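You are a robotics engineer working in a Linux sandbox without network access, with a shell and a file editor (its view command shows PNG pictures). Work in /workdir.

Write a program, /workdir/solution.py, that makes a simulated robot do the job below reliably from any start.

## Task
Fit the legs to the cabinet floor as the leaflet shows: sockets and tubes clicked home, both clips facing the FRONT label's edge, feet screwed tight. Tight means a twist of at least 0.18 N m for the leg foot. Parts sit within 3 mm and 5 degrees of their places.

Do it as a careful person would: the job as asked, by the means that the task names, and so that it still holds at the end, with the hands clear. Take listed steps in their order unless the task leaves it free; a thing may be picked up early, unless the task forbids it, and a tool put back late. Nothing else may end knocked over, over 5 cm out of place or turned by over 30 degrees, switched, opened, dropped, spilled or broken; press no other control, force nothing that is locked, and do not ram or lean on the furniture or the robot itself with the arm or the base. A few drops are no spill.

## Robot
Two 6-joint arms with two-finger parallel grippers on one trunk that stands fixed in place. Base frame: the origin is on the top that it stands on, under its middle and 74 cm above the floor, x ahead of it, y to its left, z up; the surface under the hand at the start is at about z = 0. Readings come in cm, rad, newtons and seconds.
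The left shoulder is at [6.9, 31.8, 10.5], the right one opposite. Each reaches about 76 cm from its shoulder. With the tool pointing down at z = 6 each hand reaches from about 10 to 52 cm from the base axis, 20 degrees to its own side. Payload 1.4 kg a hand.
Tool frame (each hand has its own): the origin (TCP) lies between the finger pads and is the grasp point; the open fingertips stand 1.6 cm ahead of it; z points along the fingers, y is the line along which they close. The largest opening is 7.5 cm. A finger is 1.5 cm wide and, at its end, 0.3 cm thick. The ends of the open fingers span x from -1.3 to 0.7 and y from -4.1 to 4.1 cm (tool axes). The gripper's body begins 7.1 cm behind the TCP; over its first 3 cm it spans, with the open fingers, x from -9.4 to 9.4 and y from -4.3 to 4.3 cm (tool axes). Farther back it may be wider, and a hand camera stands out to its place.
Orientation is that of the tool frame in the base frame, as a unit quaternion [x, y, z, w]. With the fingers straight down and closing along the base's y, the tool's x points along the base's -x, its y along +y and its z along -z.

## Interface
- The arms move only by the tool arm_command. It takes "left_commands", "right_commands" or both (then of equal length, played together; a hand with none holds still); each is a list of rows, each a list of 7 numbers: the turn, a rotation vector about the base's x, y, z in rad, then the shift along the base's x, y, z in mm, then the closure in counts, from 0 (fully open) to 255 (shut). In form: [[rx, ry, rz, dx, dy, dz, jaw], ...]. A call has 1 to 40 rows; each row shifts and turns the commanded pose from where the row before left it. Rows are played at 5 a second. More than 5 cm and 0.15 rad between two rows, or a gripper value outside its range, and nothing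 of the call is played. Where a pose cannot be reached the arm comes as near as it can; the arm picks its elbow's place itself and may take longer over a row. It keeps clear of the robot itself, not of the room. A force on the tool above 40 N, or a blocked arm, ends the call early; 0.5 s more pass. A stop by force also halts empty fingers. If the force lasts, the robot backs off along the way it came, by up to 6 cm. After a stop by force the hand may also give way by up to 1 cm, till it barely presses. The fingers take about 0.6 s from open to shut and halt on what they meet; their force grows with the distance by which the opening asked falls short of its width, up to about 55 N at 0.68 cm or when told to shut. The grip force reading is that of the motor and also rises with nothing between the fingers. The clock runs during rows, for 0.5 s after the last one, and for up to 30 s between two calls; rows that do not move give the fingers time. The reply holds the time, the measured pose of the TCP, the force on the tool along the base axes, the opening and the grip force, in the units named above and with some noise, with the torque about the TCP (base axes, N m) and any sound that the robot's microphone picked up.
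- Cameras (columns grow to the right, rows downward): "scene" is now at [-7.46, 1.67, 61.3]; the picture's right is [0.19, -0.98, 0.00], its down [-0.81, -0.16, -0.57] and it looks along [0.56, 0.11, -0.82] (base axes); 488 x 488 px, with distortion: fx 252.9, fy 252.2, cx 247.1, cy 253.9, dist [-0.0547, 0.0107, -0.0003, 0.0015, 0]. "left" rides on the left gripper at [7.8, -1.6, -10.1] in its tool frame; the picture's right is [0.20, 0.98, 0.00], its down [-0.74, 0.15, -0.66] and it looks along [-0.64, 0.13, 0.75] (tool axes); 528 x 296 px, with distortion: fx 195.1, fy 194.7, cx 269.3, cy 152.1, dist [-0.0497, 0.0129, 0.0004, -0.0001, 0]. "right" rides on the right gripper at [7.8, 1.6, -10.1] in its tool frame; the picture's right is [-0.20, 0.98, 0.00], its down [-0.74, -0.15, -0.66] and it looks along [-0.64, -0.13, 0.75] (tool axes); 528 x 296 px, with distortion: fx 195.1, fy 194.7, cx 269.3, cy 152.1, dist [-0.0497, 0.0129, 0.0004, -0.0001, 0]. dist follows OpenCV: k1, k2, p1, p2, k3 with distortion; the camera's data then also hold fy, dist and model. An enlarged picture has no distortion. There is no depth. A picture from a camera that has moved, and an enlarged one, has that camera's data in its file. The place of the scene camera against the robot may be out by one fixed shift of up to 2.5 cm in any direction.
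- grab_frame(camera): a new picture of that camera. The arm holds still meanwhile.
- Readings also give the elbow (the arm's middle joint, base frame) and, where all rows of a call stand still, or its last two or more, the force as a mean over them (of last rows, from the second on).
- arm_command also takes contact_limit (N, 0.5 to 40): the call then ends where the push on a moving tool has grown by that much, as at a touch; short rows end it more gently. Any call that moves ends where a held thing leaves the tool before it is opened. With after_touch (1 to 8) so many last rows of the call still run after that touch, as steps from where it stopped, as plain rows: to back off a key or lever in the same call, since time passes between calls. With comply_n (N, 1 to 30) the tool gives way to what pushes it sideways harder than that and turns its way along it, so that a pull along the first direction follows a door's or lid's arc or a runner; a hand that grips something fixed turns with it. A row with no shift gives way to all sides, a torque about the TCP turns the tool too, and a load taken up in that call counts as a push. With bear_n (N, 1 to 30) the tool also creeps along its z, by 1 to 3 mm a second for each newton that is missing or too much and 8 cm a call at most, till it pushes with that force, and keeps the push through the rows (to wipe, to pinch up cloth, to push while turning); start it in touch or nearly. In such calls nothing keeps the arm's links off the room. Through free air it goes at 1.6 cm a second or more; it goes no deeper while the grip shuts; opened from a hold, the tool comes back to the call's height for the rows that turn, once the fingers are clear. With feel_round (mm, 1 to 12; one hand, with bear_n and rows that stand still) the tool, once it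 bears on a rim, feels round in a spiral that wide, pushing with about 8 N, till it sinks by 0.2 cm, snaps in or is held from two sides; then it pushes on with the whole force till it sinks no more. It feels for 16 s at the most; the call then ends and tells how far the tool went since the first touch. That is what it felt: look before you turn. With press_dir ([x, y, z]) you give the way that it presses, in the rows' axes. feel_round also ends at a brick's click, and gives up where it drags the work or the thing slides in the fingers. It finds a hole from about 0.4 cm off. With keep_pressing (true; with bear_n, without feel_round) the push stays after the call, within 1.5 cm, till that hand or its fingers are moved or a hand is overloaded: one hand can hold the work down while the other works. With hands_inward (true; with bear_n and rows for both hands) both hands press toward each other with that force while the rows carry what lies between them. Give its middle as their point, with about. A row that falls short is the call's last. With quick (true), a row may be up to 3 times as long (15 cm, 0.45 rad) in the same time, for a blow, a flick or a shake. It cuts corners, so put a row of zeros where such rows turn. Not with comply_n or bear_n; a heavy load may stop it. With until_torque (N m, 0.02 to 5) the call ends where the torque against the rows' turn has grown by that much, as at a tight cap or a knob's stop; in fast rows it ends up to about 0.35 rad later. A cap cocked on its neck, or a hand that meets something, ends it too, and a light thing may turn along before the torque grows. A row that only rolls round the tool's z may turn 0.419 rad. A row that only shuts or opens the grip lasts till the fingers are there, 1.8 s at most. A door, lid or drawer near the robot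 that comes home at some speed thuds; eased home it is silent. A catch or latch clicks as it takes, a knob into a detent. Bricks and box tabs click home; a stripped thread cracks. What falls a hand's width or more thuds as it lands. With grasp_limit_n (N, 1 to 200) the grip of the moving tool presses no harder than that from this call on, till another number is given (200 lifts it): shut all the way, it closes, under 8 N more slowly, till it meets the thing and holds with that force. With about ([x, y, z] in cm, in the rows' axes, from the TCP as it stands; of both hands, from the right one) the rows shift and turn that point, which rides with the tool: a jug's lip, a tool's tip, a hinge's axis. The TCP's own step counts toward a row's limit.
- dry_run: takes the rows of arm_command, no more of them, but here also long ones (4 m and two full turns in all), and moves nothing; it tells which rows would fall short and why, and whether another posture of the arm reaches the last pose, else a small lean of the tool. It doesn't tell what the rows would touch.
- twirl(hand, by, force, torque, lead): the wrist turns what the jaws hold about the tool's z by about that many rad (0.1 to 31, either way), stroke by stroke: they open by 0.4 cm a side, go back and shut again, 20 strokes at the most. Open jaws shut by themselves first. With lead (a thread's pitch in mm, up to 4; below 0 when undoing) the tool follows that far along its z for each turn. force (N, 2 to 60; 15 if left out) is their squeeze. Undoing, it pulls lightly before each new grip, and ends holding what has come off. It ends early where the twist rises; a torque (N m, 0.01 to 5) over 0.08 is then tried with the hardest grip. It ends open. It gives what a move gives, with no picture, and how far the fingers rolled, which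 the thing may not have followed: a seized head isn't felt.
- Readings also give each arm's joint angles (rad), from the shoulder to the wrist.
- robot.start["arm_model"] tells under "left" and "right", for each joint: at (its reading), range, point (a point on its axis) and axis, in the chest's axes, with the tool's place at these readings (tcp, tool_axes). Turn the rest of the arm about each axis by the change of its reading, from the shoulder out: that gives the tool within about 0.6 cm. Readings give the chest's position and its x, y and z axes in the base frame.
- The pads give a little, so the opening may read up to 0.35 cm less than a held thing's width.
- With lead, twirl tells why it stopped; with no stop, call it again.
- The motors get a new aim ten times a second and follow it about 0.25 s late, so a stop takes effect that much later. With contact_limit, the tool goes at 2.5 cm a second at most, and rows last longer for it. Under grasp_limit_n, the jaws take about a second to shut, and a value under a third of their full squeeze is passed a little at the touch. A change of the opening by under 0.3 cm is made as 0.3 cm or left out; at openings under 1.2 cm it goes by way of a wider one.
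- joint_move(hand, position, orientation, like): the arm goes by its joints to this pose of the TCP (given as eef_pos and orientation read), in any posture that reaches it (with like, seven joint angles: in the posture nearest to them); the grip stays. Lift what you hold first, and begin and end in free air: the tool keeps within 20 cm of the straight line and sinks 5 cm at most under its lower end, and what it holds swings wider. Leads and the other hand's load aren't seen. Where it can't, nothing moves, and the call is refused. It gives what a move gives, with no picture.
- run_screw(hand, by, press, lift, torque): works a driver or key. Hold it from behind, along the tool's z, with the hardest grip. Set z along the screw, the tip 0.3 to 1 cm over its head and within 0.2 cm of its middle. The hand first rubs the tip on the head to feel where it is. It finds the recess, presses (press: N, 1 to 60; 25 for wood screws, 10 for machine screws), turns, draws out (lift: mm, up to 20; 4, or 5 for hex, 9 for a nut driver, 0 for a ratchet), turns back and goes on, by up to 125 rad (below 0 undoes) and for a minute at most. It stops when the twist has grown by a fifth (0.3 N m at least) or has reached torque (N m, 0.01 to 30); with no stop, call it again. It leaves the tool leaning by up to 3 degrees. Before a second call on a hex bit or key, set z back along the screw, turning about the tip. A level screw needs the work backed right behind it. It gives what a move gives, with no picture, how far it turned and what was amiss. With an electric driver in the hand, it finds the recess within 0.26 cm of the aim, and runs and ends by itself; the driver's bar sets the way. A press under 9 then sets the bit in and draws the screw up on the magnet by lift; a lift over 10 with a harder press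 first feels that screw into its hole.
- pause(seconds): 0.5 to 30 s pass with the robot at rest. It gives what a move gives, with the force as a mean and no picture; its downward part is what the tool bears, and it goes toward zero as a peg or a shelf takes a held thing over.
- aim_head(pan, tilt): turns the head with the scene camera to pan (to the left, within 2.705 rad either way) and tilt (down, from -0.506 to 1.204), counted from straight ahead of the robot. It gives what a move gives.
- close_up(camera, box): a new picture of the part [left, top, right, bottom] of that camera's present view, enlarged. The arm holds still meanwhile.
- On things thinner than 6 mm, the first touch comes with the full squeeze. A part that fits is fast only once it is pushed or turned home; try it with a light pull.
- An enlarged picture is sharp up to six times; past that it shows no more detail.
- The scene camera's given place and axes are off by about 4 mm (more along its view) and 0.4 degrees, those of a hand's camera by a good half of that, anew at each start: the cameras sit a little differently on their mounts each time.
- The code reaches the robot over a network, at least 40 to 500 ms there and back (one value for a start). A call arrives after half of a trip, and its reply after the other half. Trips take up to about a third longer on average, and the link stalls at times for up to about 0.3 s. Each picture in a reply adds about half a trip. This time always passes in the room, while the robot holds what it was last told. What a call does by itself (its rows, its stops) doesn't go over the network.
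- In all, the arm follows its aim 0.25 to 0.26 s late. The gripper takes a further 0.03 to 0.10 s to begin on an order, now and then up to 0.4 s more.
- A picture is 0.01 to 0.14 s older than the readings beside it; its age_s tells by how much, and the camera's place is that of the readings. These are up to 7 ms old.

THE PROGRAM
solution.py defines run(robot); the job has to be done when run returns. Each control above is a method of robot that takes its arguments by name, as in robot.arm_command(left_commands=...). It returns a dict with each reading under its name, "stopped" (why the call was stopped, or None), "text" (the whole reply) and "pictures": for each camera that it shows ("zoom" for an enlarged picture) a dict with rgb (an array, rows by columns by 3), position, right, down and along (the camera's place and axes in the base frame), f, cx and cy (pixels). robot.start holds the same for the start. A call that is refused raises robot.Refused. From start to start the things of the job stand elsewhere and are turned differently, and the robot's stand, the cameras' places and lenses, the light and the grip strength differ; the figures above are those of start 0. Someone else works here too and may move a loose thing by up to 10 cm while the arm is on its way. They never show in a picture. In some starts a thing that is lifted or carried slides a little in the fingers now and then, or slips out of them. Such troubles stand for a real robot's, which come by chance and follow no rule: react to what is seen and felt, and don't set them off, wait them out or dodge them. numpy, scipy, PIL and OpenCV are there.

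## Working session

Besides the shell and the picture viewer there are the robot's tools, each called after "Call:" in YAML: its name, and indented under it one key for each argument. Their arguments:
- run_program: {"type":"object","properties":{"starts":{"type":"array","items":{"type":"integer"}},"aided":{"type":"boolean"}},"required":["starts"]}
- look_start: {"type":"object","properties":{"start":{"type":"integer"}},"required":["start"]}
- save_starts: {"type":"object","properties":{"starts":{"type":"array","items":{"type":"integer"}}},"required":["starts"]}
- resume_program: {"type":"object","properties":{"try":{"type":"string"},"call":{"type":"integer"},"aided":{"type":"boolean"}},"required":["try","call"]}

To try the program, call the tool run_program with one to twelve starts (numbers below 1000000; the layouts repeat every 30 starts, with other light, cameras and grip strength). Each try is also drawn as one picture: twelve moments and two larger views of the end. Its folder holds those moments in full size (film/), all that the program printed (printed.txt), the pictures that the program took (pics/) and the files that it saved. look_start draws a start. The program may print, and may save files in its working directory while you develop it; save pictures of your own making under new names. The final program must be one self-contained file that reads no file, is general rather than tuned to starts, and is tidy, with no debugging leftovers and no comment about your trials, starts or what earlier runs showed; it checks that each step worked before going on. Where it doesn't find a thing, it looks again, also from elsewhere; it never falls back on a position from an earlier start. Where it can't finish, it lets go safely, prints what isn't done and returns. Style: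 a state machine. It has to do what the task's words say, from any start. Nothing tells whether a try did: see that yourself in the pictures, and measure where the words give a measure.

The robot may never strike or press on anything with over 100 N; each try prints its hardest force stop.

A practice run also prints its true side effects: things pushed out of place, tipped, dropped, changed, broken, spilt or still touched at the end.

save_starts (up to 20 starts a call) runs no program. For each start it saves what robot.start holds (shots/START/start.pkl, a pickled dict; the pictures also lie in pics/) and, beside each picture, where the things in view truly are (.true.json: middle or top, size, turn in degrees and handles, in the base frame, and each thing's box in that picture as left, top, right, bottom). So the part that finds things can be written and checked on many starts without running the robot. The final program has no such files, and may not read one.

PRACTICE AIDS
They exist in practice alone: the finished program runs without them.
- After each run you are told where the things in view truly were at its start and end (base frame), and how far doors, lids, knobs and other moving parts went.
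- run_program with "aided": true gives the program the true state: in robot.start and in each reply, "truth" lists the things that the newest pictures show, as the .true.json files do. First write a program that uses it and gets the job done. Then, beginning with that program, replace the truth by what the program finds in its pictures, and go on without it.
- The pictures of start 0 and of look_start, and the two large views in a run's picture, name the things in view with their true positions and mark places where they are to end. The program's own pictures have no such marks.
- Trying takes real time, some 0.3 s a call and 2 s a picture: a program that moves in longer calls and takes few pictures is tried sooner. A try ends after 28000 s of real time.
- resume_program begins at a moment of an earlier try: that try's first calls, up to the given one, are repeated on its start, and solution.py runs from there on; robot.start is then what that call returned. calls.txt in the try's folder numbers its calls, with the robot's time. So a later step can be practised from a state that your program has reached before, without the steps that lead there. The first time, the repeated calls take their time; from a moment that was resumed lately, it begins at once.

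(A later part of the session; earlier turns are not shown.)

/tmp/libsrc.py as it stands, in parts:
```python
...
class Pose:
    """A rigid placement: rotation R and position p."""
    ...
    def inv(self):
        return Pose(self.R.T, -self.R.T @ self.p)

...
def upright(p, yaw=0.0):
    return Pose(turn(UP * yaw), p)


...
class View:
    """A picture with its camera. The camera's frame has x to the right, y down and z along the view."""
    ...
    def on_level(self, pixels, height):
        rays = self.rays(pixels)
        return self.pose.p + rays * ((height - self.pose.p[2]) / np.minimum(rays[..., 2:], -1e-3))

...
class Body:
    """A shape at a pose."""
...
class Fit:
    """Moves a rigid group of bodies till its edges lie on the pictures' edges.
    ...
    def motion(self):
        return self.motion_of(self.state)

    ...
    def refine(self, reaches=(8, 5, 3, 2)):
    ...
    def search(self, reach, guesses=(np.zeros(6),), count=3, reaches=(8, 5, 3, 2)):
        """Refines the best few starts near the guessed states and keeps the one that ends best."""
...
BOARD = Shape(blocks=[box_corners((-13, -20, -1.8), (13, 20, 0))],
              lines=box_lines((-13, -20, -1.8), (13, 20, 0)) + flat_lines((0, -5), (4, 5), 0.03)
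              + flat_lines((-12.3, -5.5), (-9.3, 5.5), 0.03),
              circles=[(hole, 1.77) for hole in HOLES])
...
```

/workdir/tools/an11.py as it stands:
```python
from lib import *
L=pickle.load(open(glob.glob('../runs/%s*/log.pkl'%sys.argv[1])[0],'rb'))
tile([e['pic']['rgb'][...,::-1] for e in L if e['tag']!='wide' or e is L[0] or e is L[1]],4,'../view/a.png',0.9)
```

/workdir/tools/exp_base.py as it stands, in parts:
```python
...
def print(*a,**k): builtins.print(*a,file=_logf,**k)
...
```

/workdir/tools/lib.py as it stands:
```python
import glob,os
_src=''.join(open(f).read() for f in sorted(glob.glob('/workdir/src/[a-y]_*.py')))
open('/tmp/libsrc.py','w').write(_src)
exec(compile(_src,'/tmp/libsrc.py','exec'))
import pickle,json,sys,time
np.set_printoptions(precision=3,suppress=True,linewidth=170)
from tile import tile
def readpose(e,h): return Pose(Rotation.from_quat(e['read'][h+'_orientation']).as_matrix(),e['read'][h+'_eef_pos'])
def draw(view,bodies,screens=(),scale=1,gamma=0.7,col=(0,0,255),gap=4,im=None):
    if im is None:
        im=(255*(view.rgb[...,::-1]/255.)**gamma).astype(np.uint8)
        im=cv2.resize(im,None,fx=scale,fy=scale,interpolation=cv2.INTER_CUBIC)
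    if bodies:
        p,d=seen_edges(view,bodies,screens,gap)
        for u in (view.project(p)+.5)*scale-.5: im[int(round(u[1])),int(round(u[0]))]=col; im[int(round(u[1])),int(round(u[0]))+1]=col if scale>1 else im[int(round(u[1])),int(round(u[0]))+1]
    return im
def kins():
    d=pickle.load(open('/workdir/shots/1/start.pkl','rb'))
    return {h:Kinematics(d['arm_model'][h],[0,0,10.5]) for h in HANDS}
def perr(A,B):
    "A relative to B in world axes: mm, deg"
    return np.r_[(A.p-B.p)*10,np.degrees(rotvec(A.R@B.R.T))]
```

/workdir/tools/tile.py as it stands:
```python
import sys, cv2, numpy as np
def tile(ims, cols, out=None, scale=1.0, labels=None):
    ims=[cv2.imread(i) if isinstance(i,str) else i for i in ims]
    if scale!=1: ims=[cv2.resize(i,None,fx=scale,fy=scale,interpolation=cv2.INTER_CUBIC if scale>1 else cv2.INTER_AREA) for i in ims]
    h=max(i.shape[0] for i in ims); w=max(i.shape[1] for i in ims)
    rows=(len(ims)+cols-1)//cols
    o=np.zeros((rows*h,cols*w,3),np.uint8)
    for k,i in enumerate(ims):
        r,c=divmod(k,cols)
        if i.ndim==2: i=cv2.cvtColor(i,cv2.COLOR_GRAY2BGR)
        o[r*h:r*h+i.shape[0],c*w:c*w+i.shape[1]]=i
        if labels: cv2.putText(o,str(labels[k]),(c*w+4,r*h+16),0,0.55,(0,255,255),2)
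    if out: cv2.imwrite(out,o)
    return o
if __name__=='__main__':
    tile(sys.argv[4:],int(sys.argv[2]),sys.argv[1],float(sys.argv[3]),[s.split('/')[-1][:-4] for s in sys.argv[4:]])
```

View /workdir/view/a.png

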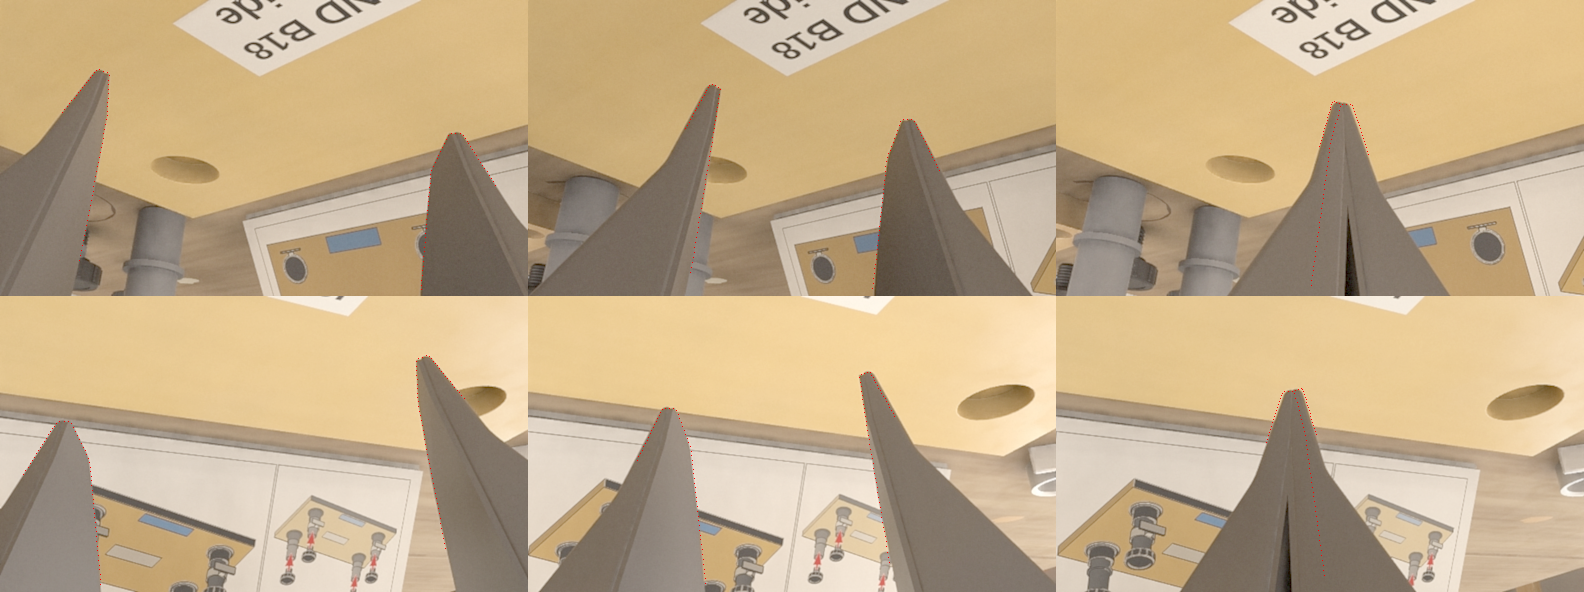

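```bash
cd /workdir/tools; python3 an11.py 017_start3
```

```text
(no output)
```

View /workdir/view/a.png

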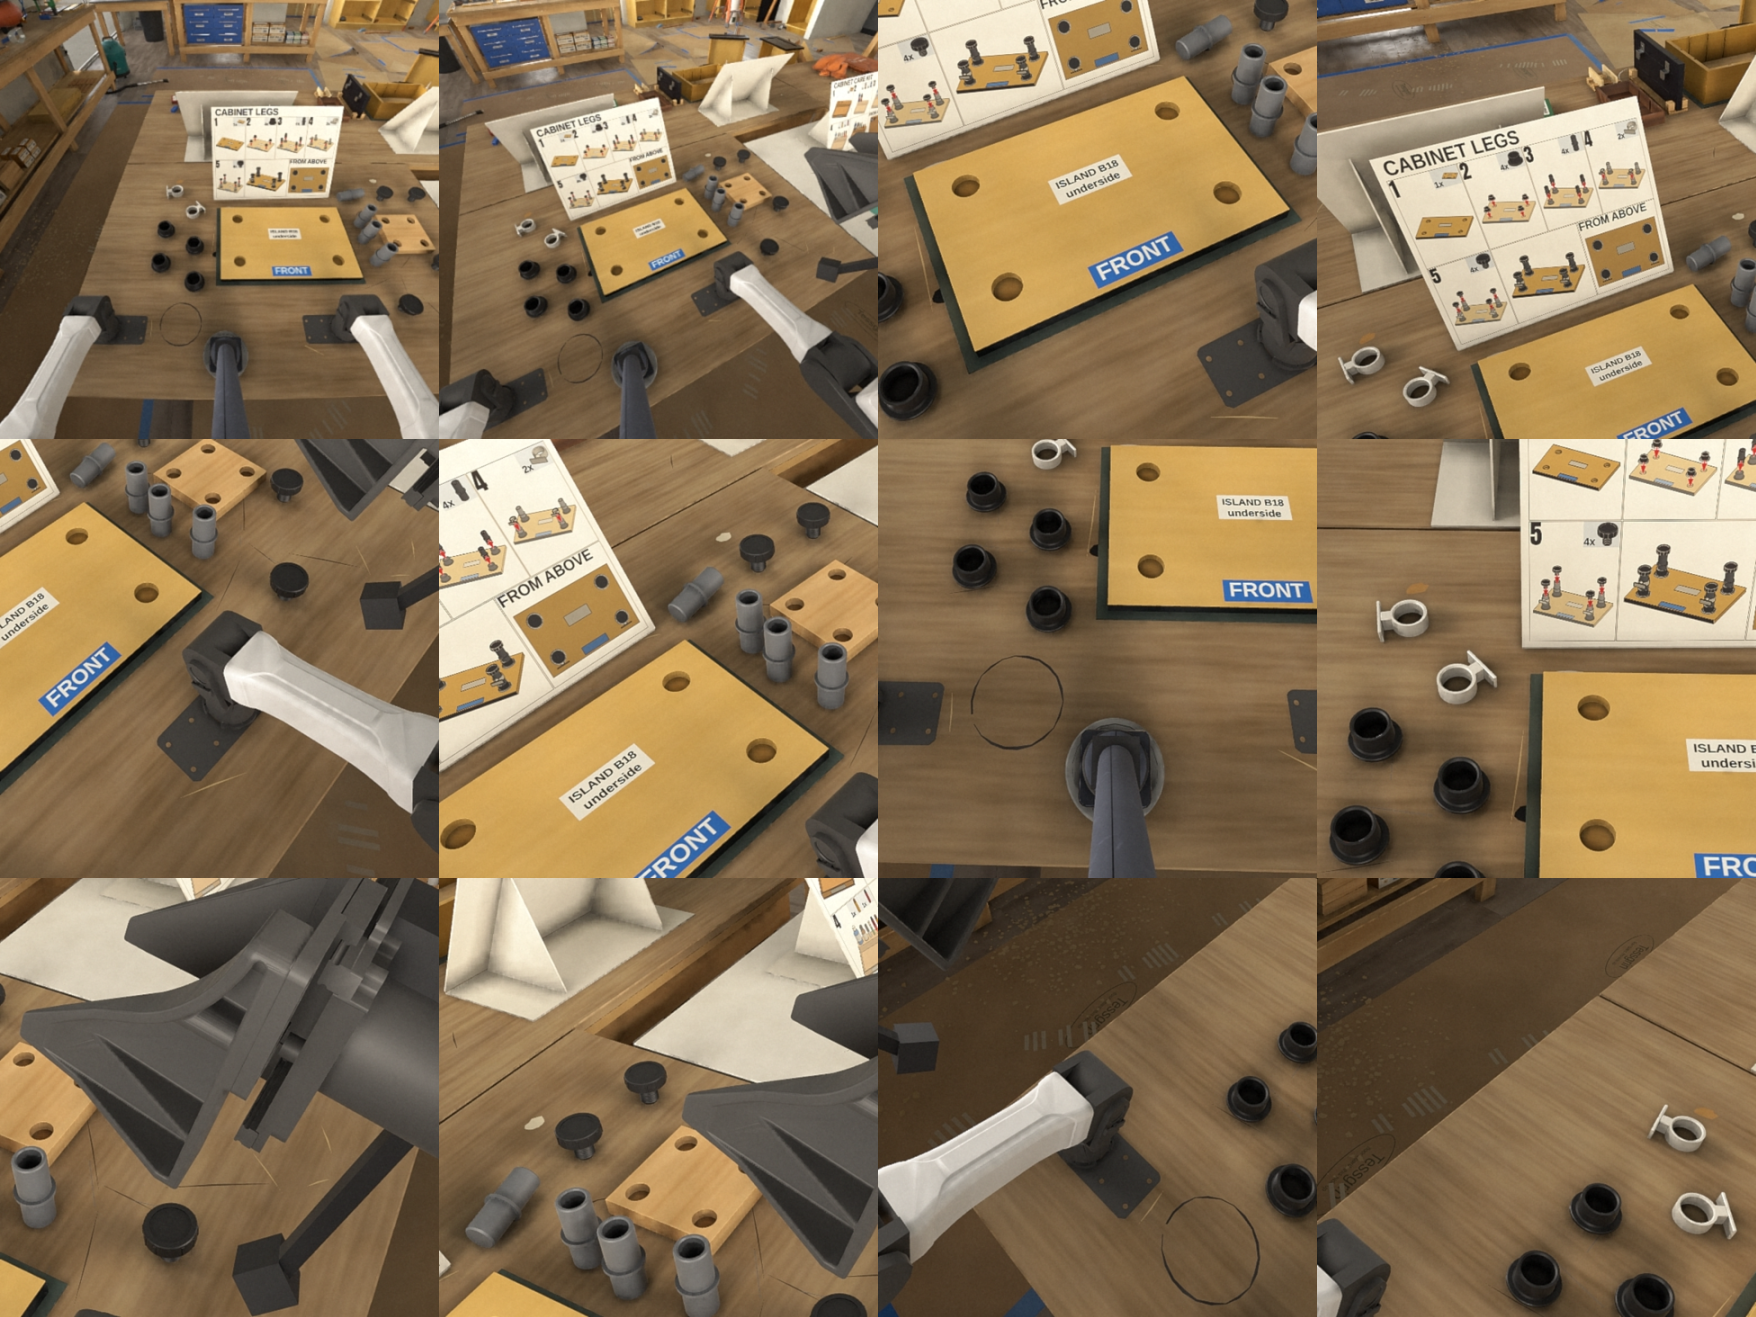

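```bash
cd /workdir/tools; cat > surv.py <<'E'
from lib import *
def load(s):
    L=pickle.load(open(f'../runs/017_start{s}/log.pkl','rb')); T={}
    for e in L:
        for t in e['truth']: T[(t['name'],tuple(t['centre']))]=t
    T=list(T.values()); B=[t for t in T if 'cabinet' in t['name']][0]['centre']; board=upright([B[0],B[1],2])
    V=[(e['tag'],View(e['pic']),e) for e in L]; w,z=V[1][1],V[2][1]
    f=Fit([w],[Body(BOARD,board)],w.pose,[1.5,1.5,1.5,.008,.008,.008]).search(15)
    f2=Fit([z],[Body(BOARD,board)],w.pose,[1.5,1.5,1.5,.008,.008,.008]); f2.state=f.state; f2.refine()
    P=f2.motion.inv()@w.told; shift=P.p-w.told.p; rot=w.told.R.T@P.R
    for t,v,e in V: v.pose=Pose(v.told.R@rot,v.told.p+shift)
    return V,T,board,f2
if __name__=='__main__':
  for s in (0,2,3,10,12,15,17,18):
    V,T,board,f=load(s); print(s,round(f.match,2),f.state*[1,1,1,57,57,57],V[1][1].told.p,[(t['name'],t['centre'],t['yaw'],t['size']) for t in T if 'leafl' in t['name'] or 'holder' in t['name']],len(T))
  V,T,board,f=load(3); v=V[3][1]; t=[t for t in T if 'leafl' in t['name']][0]; P=upright([*t['centre'][:2],0],np.radians(t['yaw']+90))
  a=[v.on_level(np.array(u)/.9-[1317/.9,0],0) for u in((1457,348),(1671,271))]; print([P.inv()(x) for x in a])
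  a=[v.on_level(np.array(u)/.9-[1317/.9,0],26.5) for u in((1368,160),(1637,97))]; print([P.inv()(x) for x in a])
E
python3 surv.py
```

```text
0 0.96 [ 0.559 -0.462  0.612  0.564 -0.231  0.141] [-8.09  4.27 61.62] [] 15
2 0.95 [ 0.855 -0.61   1.376  0.038 -0.357  0.01 ] [-8.   -3.88 61.51] [] 15
3 0.94 [ 1.029  0.56  -1.245  0.152 -0.157 -0.238] [-8.   -3.9  61.51] [] 15
10 0.95 [ 0.849  1.783  0.276 -0.126 -0.095  0.362] [-7.62 -1.94 61.19] [] 15
12 0.96 [-1.222  1.272  0.127 -0.31  -0.08  -0.08 ] [-8.08  4.26 61.62] [] 15
15 0.94 [-0.116  1.523 -0.815  0.246 -0.167 -0.039] [-7.99 -3.91 61.53] [] 15
17 0.95 [ 0.521 -1.231  1.163  0.037  0.142  0.024] [-8.01 -3.89 61.51] [] 15
18 0.95 [ 0.656 -0.903  1.349  0.16  -0.202  0.393] [-8.01 -3.9  61.5 ] [] 15Traceback (most recent call last):
  File "/workdir/tools/surv.py", line 16, in <module>
    V,T,board,f=load(3); v=V[3][1]; t=[t for t in T if 'leafl' in t['name']][0]; P=upright([*t['centre'][:2],0],np.radians(t['yaw']+90))
                                      ~~~~~~~~~~~~~~~~~~~~~~~~~~~~~~~~~~~~~~^^^
IndexError: list index out of range
```

```bash
cd /workdir && ls -la . src tools exp && wc -l src/*.py tools/*.py && cat src/a_head.py src/b_kin.py src/c_view.py
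```

```text
.:
total 84
drwxr-xr-x 10 agent agent  4096 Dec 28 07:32 .
drwxr-xr-x 22 root  root   4096 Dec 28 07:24 ..
drwxr-xr-x  2 agent agent  4096 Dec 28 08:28 exp
drwxr-xr-x  2 agent agent  4096 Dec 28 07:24 pics
drwxr-xr-x 25 agent agent  4096 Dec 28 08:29 runs
drwxr-xr-x 22 agent agent  4096 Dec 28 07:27 shots
-rw-r--r--  1 agent agent 42803 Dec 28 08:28 solution.py
drwxr-xr-x  2 agent agent  4096 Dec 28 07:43 src
drwxr-xr-x  3 agent agent  4096 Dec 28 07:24 start0
drwxr-xr-x  2 agent agent  4096 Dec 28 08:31 tools
drwxr-xr-x  2 agent agent  4096 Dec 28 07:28 view

exp:
total 48
drwxr-xr-x  2 agent agent 4096 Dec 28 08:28 .
drwxr-xr-x 10 agent agent 4096 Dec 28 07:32 ..
-rw-r--r--  1 agent agent 1426 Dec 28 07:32 e1.py
-rw-r--r--  1 agent agent  960 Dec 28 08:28 e10.py
-rw-r--r--  1 agent agent 2113 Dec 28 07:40 e2.py
-rw-r--r--  1 agent agent 2109 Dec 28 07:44 e3.py
-rw-r--r--  1 agent agent 1263 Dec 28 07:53 e4.py
-rw-r--r--  1 agent agent  935 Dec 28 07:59 e5.py
-rw-r--r--  1 agent agent  768 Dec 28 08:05 e6.py
-rw-r--r--  1 agent agent  555 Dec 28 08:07 e7.py
-rw-r--r--  1 agent agent 1377 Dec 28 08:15 e8.py
-rw-r--r--  1 agent agent 1134 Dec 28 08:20 e9.py

src:
total 56
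drwxr-xr-x  2 agent agent  4096 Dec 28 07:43 .
drwxr-xr-x 10 agent agent  4096 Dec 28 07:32 ..
-rw-r--r--  1 agent agent  2272 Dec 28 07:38 a_head.py
-rw-r--r--  1 agent agent  3699 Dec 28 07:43 b_kin.py
-rw-r--r--  1 agent agent  4111 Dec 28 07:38 c_view.py
-rw-r--r--  1 agent agent 12423 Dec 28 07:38 d_shape.py
-rw-r--r--  1 agent agent  1782 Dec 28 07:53 e_parts.py
-rw-r--r--  1 agent agent  7975 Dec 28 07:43 f_arm.py
-rw-r--r--  1 agent agent  2328 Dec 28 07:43 g_calib.py

tools:
total 84
drwxr-xr-x  2 agent agent 4096 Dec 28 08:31 .
drwxr-xr-x 10 agent agent 4096 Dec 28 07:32 ..
-rw-r--r--  1 agent agent  923 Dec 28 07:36 an1.py
-rw-r--r--  1 agent agent 2796 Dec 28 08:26 an10.py
-rw-r--r--  1 agent agent  205 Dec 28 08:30 an11.py
-rw-r--r--  1 agent agent  854 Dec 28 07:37 an2.py
-rw-r--r--  1 agent agent 1292 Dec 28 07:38 an3.py
-rw-r--r--  1 agent agent 1612 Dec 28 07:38 an4.py
-rw-r--r--  1 agent agent  615 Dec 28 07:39 an5.py
-rw-r--r--  1 agent agent  212 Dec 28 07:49 an6.py
-rw-r--r--  1 agent agent 3805 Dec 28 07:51 an7.py
-rw-r--r--  1 agent agent  564 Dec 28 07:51 an8.py
-rw-r--r--  1 agent agent  467 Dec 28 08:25 an9.py
-rw-r--r--  1 agent agent 7253 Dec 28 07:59 exp_base.py
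-rw-r--r--  1 agent agent  800 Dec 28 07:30 kin0.py
-rw-r--r--  1 agent agent 1184 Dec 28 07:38 lib.py
-rwxr-xr-x  1 agent agent  197 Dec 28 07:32 mk.sh
-rw-r--r--  1 agent agent 1038 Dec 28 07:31 reach.py
-rw-r--r--  1 agent agent 1319 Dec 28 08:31 surv.py
-rw-r--r--  1 agent agent  865 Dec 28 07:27 tile.py
   84 src/a_head.py
   73 src/b_kin.py
   83 src/c_view.py
  244 src/d_shape.py
   29 src/e_parts.py
  186 src/f_arm.py
   53 src/g_calib.py
   18 tools/an1.py
   52 tools/an10.py
    3 tools/an11.py
   11 tools/an2.py
   24 tools/an3.py
   28 tools/an4.py
   12 tools/an5.py
    4 tools/an6.py
   72 tools/an7.py
   12 tools/an8.py
    9 tools/an9.py
   90 tools/exp_base.py
   19 tools/kin0.py
   22 tools/lib.py
   24 tools/reach.py
   18 tools/surv.py
   16 tools/tile.py
 1186 total
"""Fits four legs (socket, tube, clip, foot) to a cabinet floor. Lengths are in cm, angles in rad."""
import math
from functools import cached_property

import cv2
import numpy as np
from scipy import ndimage
from scipy.optimize import least_squares
from scipy.spatial import ConvexHull
from scipy.spatial.transform import Rotation

UP = np.array([0.0, 0.0, 1.0])
HANDS = ("left", "right")


def unit(v):
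    v = np.asarray(v, float)
    return v / np.maximum(np.linalg.norm(v, axis=-1, keepdims=True), 1e-12)


def turn(rotvec):
    return Rotation.from_rotvec(rotvec).as_matrix()


def rotvec(matrix):
    return Rotation.from_matrix(matrix).as_rotvec()


def wrap(angle):
    return (angle + np.pi) % (2 * np.pi) - np.pi


def turn_between(a, b):
    """The shortest rotation that takes direction a to direction b."""
    a, b = unit(a), unit(b)
    axis = np.cross(a, b)
    sine = np.linalg.norm(axis)
    if sine < 1e-9:
        return np.eye(3) if a @ b > 0 else turn(np.pi * unit(np.cross(a, [0.6, 0.8, 0.1])))
    return turn(axis / sine * math.atan2(sine, a @ b))


def angle_between(a, b):
    return math.acos(float(np.clip(unit(a) @ unit(b), -1, 1)))


class Pose:
    """A rigid placement: rotation R and position p."""

    def __init__(self, R=None, p=None):
        self.R = np.eye(3) if R is None else np.array(R, float)
        self.p = np.zeros(3) if p is None else np.array(p, float)

    def __matmul__(self, other):
        return Pose(self.R @ other.R, self.R @ other.p + self.p)

    def __call__(self, points):
        return np.asarray(points, float) @ self.R.T + self.p

    def inv(self):
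        return Pose(self.R.T, -self.R.T @ self.p)

    def shifted(self, shift):
        return Pose(self.R, self.p + shift)

    def turned(self, R, about=None):
        about = self.p if about is None else np.asarray(about, float)
        return Pose(R @ self.R, about + R @ (self.p - about))

    def toward(self, other, share):
        return Pose(turn(share * rotvec(other.R @ self.R.T)) @ self.R, self.p + share * (other.p - self.p))

    @property
    def axis(self):
        return self.R[:, 2]

    @property
    def yaw(self):
        return math.atan2(self.R[1, 0], self.R[0, 0])


def upright(p, yaw=0.0):
    return Pose(turn(UP * yaw), p)


# ---------------------------------------------------------------- arm geometry

SHOULDER_OUT, UPPER_ARM, WRIST_LINK = 2.0, 26.4, 7.4
FOREARM = np.array([24.5, 6.0])
TCP_FROM_WRIST = np.array([4.4, 0.0, 16.625])
TOOL_AT_ZERO = np.array([[0.0, 0, 1], [0, 1, 0], [-1, 0, 0]])


class Kinematics:
    """One arm. Its six angles are counted as on the right arm, with the wrist's yaw from its middle."""

    def __init__(self, model, chest):
        joints = [0, 1, 3, 4, 5, 6]
        side = np.sign(model["axis"][0][2])
        self.sign = np.array([side, 1, 1, 1, side, side])
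        self.zero = np.array([0, 0, 0, 0, np.pi / 2, 0])
        ends = (np.array(model["range"])[joints] - self.zero[:, None]) * self.sign[:, None]
        self.low, self.high = ends.min(1), ends.max(1)
        self.base = np.array([model["point"][0][0], model["point"][0][1], model["point"][1][2] + chest[2]])

    def from_reading(self, angles):
        return (np.array(angles)[[0, 1, 3, 4, 5, 6]] - self.zero) * self.sign

    def to_reading(self, q):
        return np.insert(q * self.sign + self.zero, 2, 0.0).tolist()

    def chain(self, q):
        """Points on the joints' axes, the axes, and the tool's pose."""
        swing = turn([0, 0, q[0]])
        upper = swing @ turn([0, q[1], 0])
        fore = upper @ turn([0, q[2] - np.pi / 2, 0])
        link = fore @ turn([0, q[3], 0])
        tool = link @ turn([0, 0, -q[4]]) @ turn([q[5], 0, 0]) @ TOOL_AT_ZERO
        shoulder = self.base + swing[:, 0] * SHOULDER_OUT
        elbow = shoulder + upper[:, 2] * UPPER_ARM
        knuckle = elbow + fore @ [FOREARM[0], 0, FOREARM[1]]
        wrist = knuckle + link[:, 0] * WRIST_LINK
        points = np.array([self.base, shoulder, elbow, knuckle, wrist, wrist])
        axes = np.array([UP, swing[:, 1], swing[:, 1], swing[:, 1], -link[:, 2], tool[:, 2]])
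        return points, axes, Pose(tool, wrist + tool @ TCP_FROM_WRIST)

    def forward(self, q):
        return self.chain(q)[2]

    def jacobian(self, q):
        points, axes, tool = self.chain(q)
        return np.vstack([np.cross(axes, tool.p - points).T, axes.T])

    def inverse(self, R, p, offsets=0.0):
        """Joint angles and the room left to the nearest limit (below 0: out of reach); takes arrays of poses."""
        wrist = p - R @ TCP_FROM_WRIST - self.base
        swing = np.arctan2(wrist[..., 1], wrist[..., 0])
        out = np.stack([np.cos(swing), np.sin(swing), 0 * swing], -1)
        side = np.stack([-np.sin(swing), np.cos(swing), 0 * swing], -1)
        along = R[..., 2]
        pitch = np.arctan2(-along[..., 2], (along * out).sum(-1))
        yaw = -np.arcsin(np.clip((along * side).sum(-1), -1, 1))
        link_up = out * np.sin(pitch)[..., None] + UP * np.cos(pitch)[..., None]
        roll = np.arctan2((R[..., 1] * link_up).sum(-1), -(R[..., 0] * link_up).sum(-1))
        r = np.hypot(wrist[..., 0], wrist[..., 1]) - SHOULDER_OUT - WRIST_LINK * np.cos(pitch)
        h = wrist[..., 2] + WRIST_LINK * np.sin(pitch)
        span, fore = np.hypot(r, h), np.linalg.norm(FOREARM)
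        bend = np.arccos(np.clip((span ** 2 - UPPER_ARM ** 2 - fore ** 2) / (2 * UPPER_ARM * fore), -1, 1))
        shoulder = np.arctan2(r, h) - np.arctan2(fore * np.sin(bend), UPPER_ARM + fore * np.cos(bend))
        elbow = bend + math.atan2(FOREARM[1], FOREARM[0])
        q = np.stack([swing, shoulder, elbow, pitch + np.pi / 2 - shoulder - elbow, yaw, roll], -1)
        room = np.minimum(q - offsets - self.low, self.high - q + offsets).min(-1)
        return q, np.minimum(room, np.minimum(0.5 * (bend - 0.3), 0.1 * (r + WRIST_LINK * np.cos(pitch) - 6.0)))

    def solve(self, pose):
        return self.inverse(pose.R, pose.p)


# ---------------------------------------------------------------- pictures

CLEAR_EDGE = 2.5


class View:
    """A picture with its camera. The camera's frame has x to the right, y down and z along the view."""

    def __init__(self, picture):
        self.rgb = np.asarray(picture["rgb"])
        self.size = np.array(self.rgb.shape[1::-1])
        u, _, vt = np.linalg.svd(np.array([picture[k] for k in ("right", "down", "along")], float).T)
        self.told = Pose(u @ vt, picture["position"])
        self.pose = self.told
        self.focal = np.array([picture["f"], picture.get("fy", picture["f"])], float)
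        self.centre = np.array([picture["cx"], picture["cy"]], float)
        self.dist = np.array(picture.get("dist", np.zeros(5)), float)

    def distort(self, xy):
        k1, k2, p1, p2, k3 = self.dist
        x, y = xy[..., 0], xy[..., 1]
        rr = np.minimum(x * x + y * y, 4.0)
        gain = 1 + rr * (k1 + rr * (k2 + rr * k3))
        return np.stack([x * gain + 2 * p1 * x * y + p2 * (rr + 2 * x * x),
                         y * gain + p1 * (rr + 2 * y * y) + 2 * p2 * x * y], -1)

    def pixels(self, local):
        """Pixels of points that are given in the camera's frame."""
        return self.distort(local[..., :2] / np.maximum(local[..., 2:], 0.1)) * self.focal + self.centre

    def project(self, points):
        return self.pixels(self.pose.inv()(points))

    def rays(self, pixels):
        seen = (np.asarray(pixels, float) - self.centre) / self.focal
        xy = seen
        for _ in range(8 if self.dist.any() else 0):
            xy = xy + seen - self.distort(xy)
        return unit(np.concatenate([xy, np.ones_like(xy[..., :1])], -1)) @ self.pose.R.T

    def on_level(self, pixels, height):
        rays = self.rays(pixels)
        return self.pose.p + rays * ((height - self.pose.p[2]) / np.minimum(rays[..., 2:], -1e-3))

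    def holds(self, pixels, margin=0.0):
        return ((pixels >= margin) & (pixels <= self.size - 1 - margin)).all(-1)

    def scale_at(self, point):
        """Pixels per cm at that point."""
        return self.focal[0] / max(self.pose.inv()(point)[2], 1.0)

    @cached_property
    def tones(self):
        """The picture, smoothed, with the dark tones spread."""
        return cv2.GaussianBlur(255 * (self.rgb.astype(np.float32) / 255) ** 0.7, (0, 0), 0.8)

    @cached_property
    def edge_field(self):
        """For each pixel, how clear its edge is (0 to 1) times the cosine and sine of twice the edge's direction."""
        gx, gy = (cv2.Sobel(self.tones, cv2.CV_32F, *d, scale=1 / 8) for d in ((1, 0), (0, 1)))
        field = np.dstack([(gx * gx - gy * gy).mean(2), 2 * (gx * gy).mean(2)])
        energy = np.linalg.norm(field, axis=2, keepdims=True)
        return field / (energy + CLEAR_EDGE ** 2)

    def sample(self, image, pixels):
        flat = np.asarray(pixels, np.float32).reshape(len(pixels), -1, 2)
        values = cv2.remap(image, flat, None, cv2.INTER_LINEAR, borderMode=cv2.BORDER_REPLICATE)
        return values.reshape(np.shape(pixels)[:-1] + image.shape[2:])

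    def edges_near(self, pixels, normals, reach):
        """For each pixel, the offset along its normal to the likeliest edge, and how clear that is (0 to 1)."""
        steps = np.arange(-math.ceil(reach) - 1.5, math.ceil(reach) + 1.6, 0.5)
        along = normals[:, ::-1] * [1, -1]
        line = pixels[:, None] + steps[None, :, None] * normals[:, None]
        profile = sum(self.sample(self.tones, line + side * along[:, None]) for side in (-1.5, 0, 1.5)) / 3
        slope = np.sqrt(((profile[:, 2:] - profile[:, :-2]) ** 2).mean(2))
        before, here, after, steps = slope[:, :-2], slope[:, 1:-1], slope[:, 2:], steps[2:-2]
        clear = np.where((here >= before) & (here > after), here ** 2 / (here ** 2 + CLEAR_EDGE ** 2), 0)
        best = np.argmax(clear * here ** 0.25 * np.exp(-(1.4 * steps / reach) ** 2), 1)
        a, b, c, clear = (v[np.arange(len(best)), best] for v in (before, here, after, clear))
        return steps[best] + 0.25 * np.clip((c - a) / np.maximum(2 * b - a - c, 1e-6), -1, 1), clear
```

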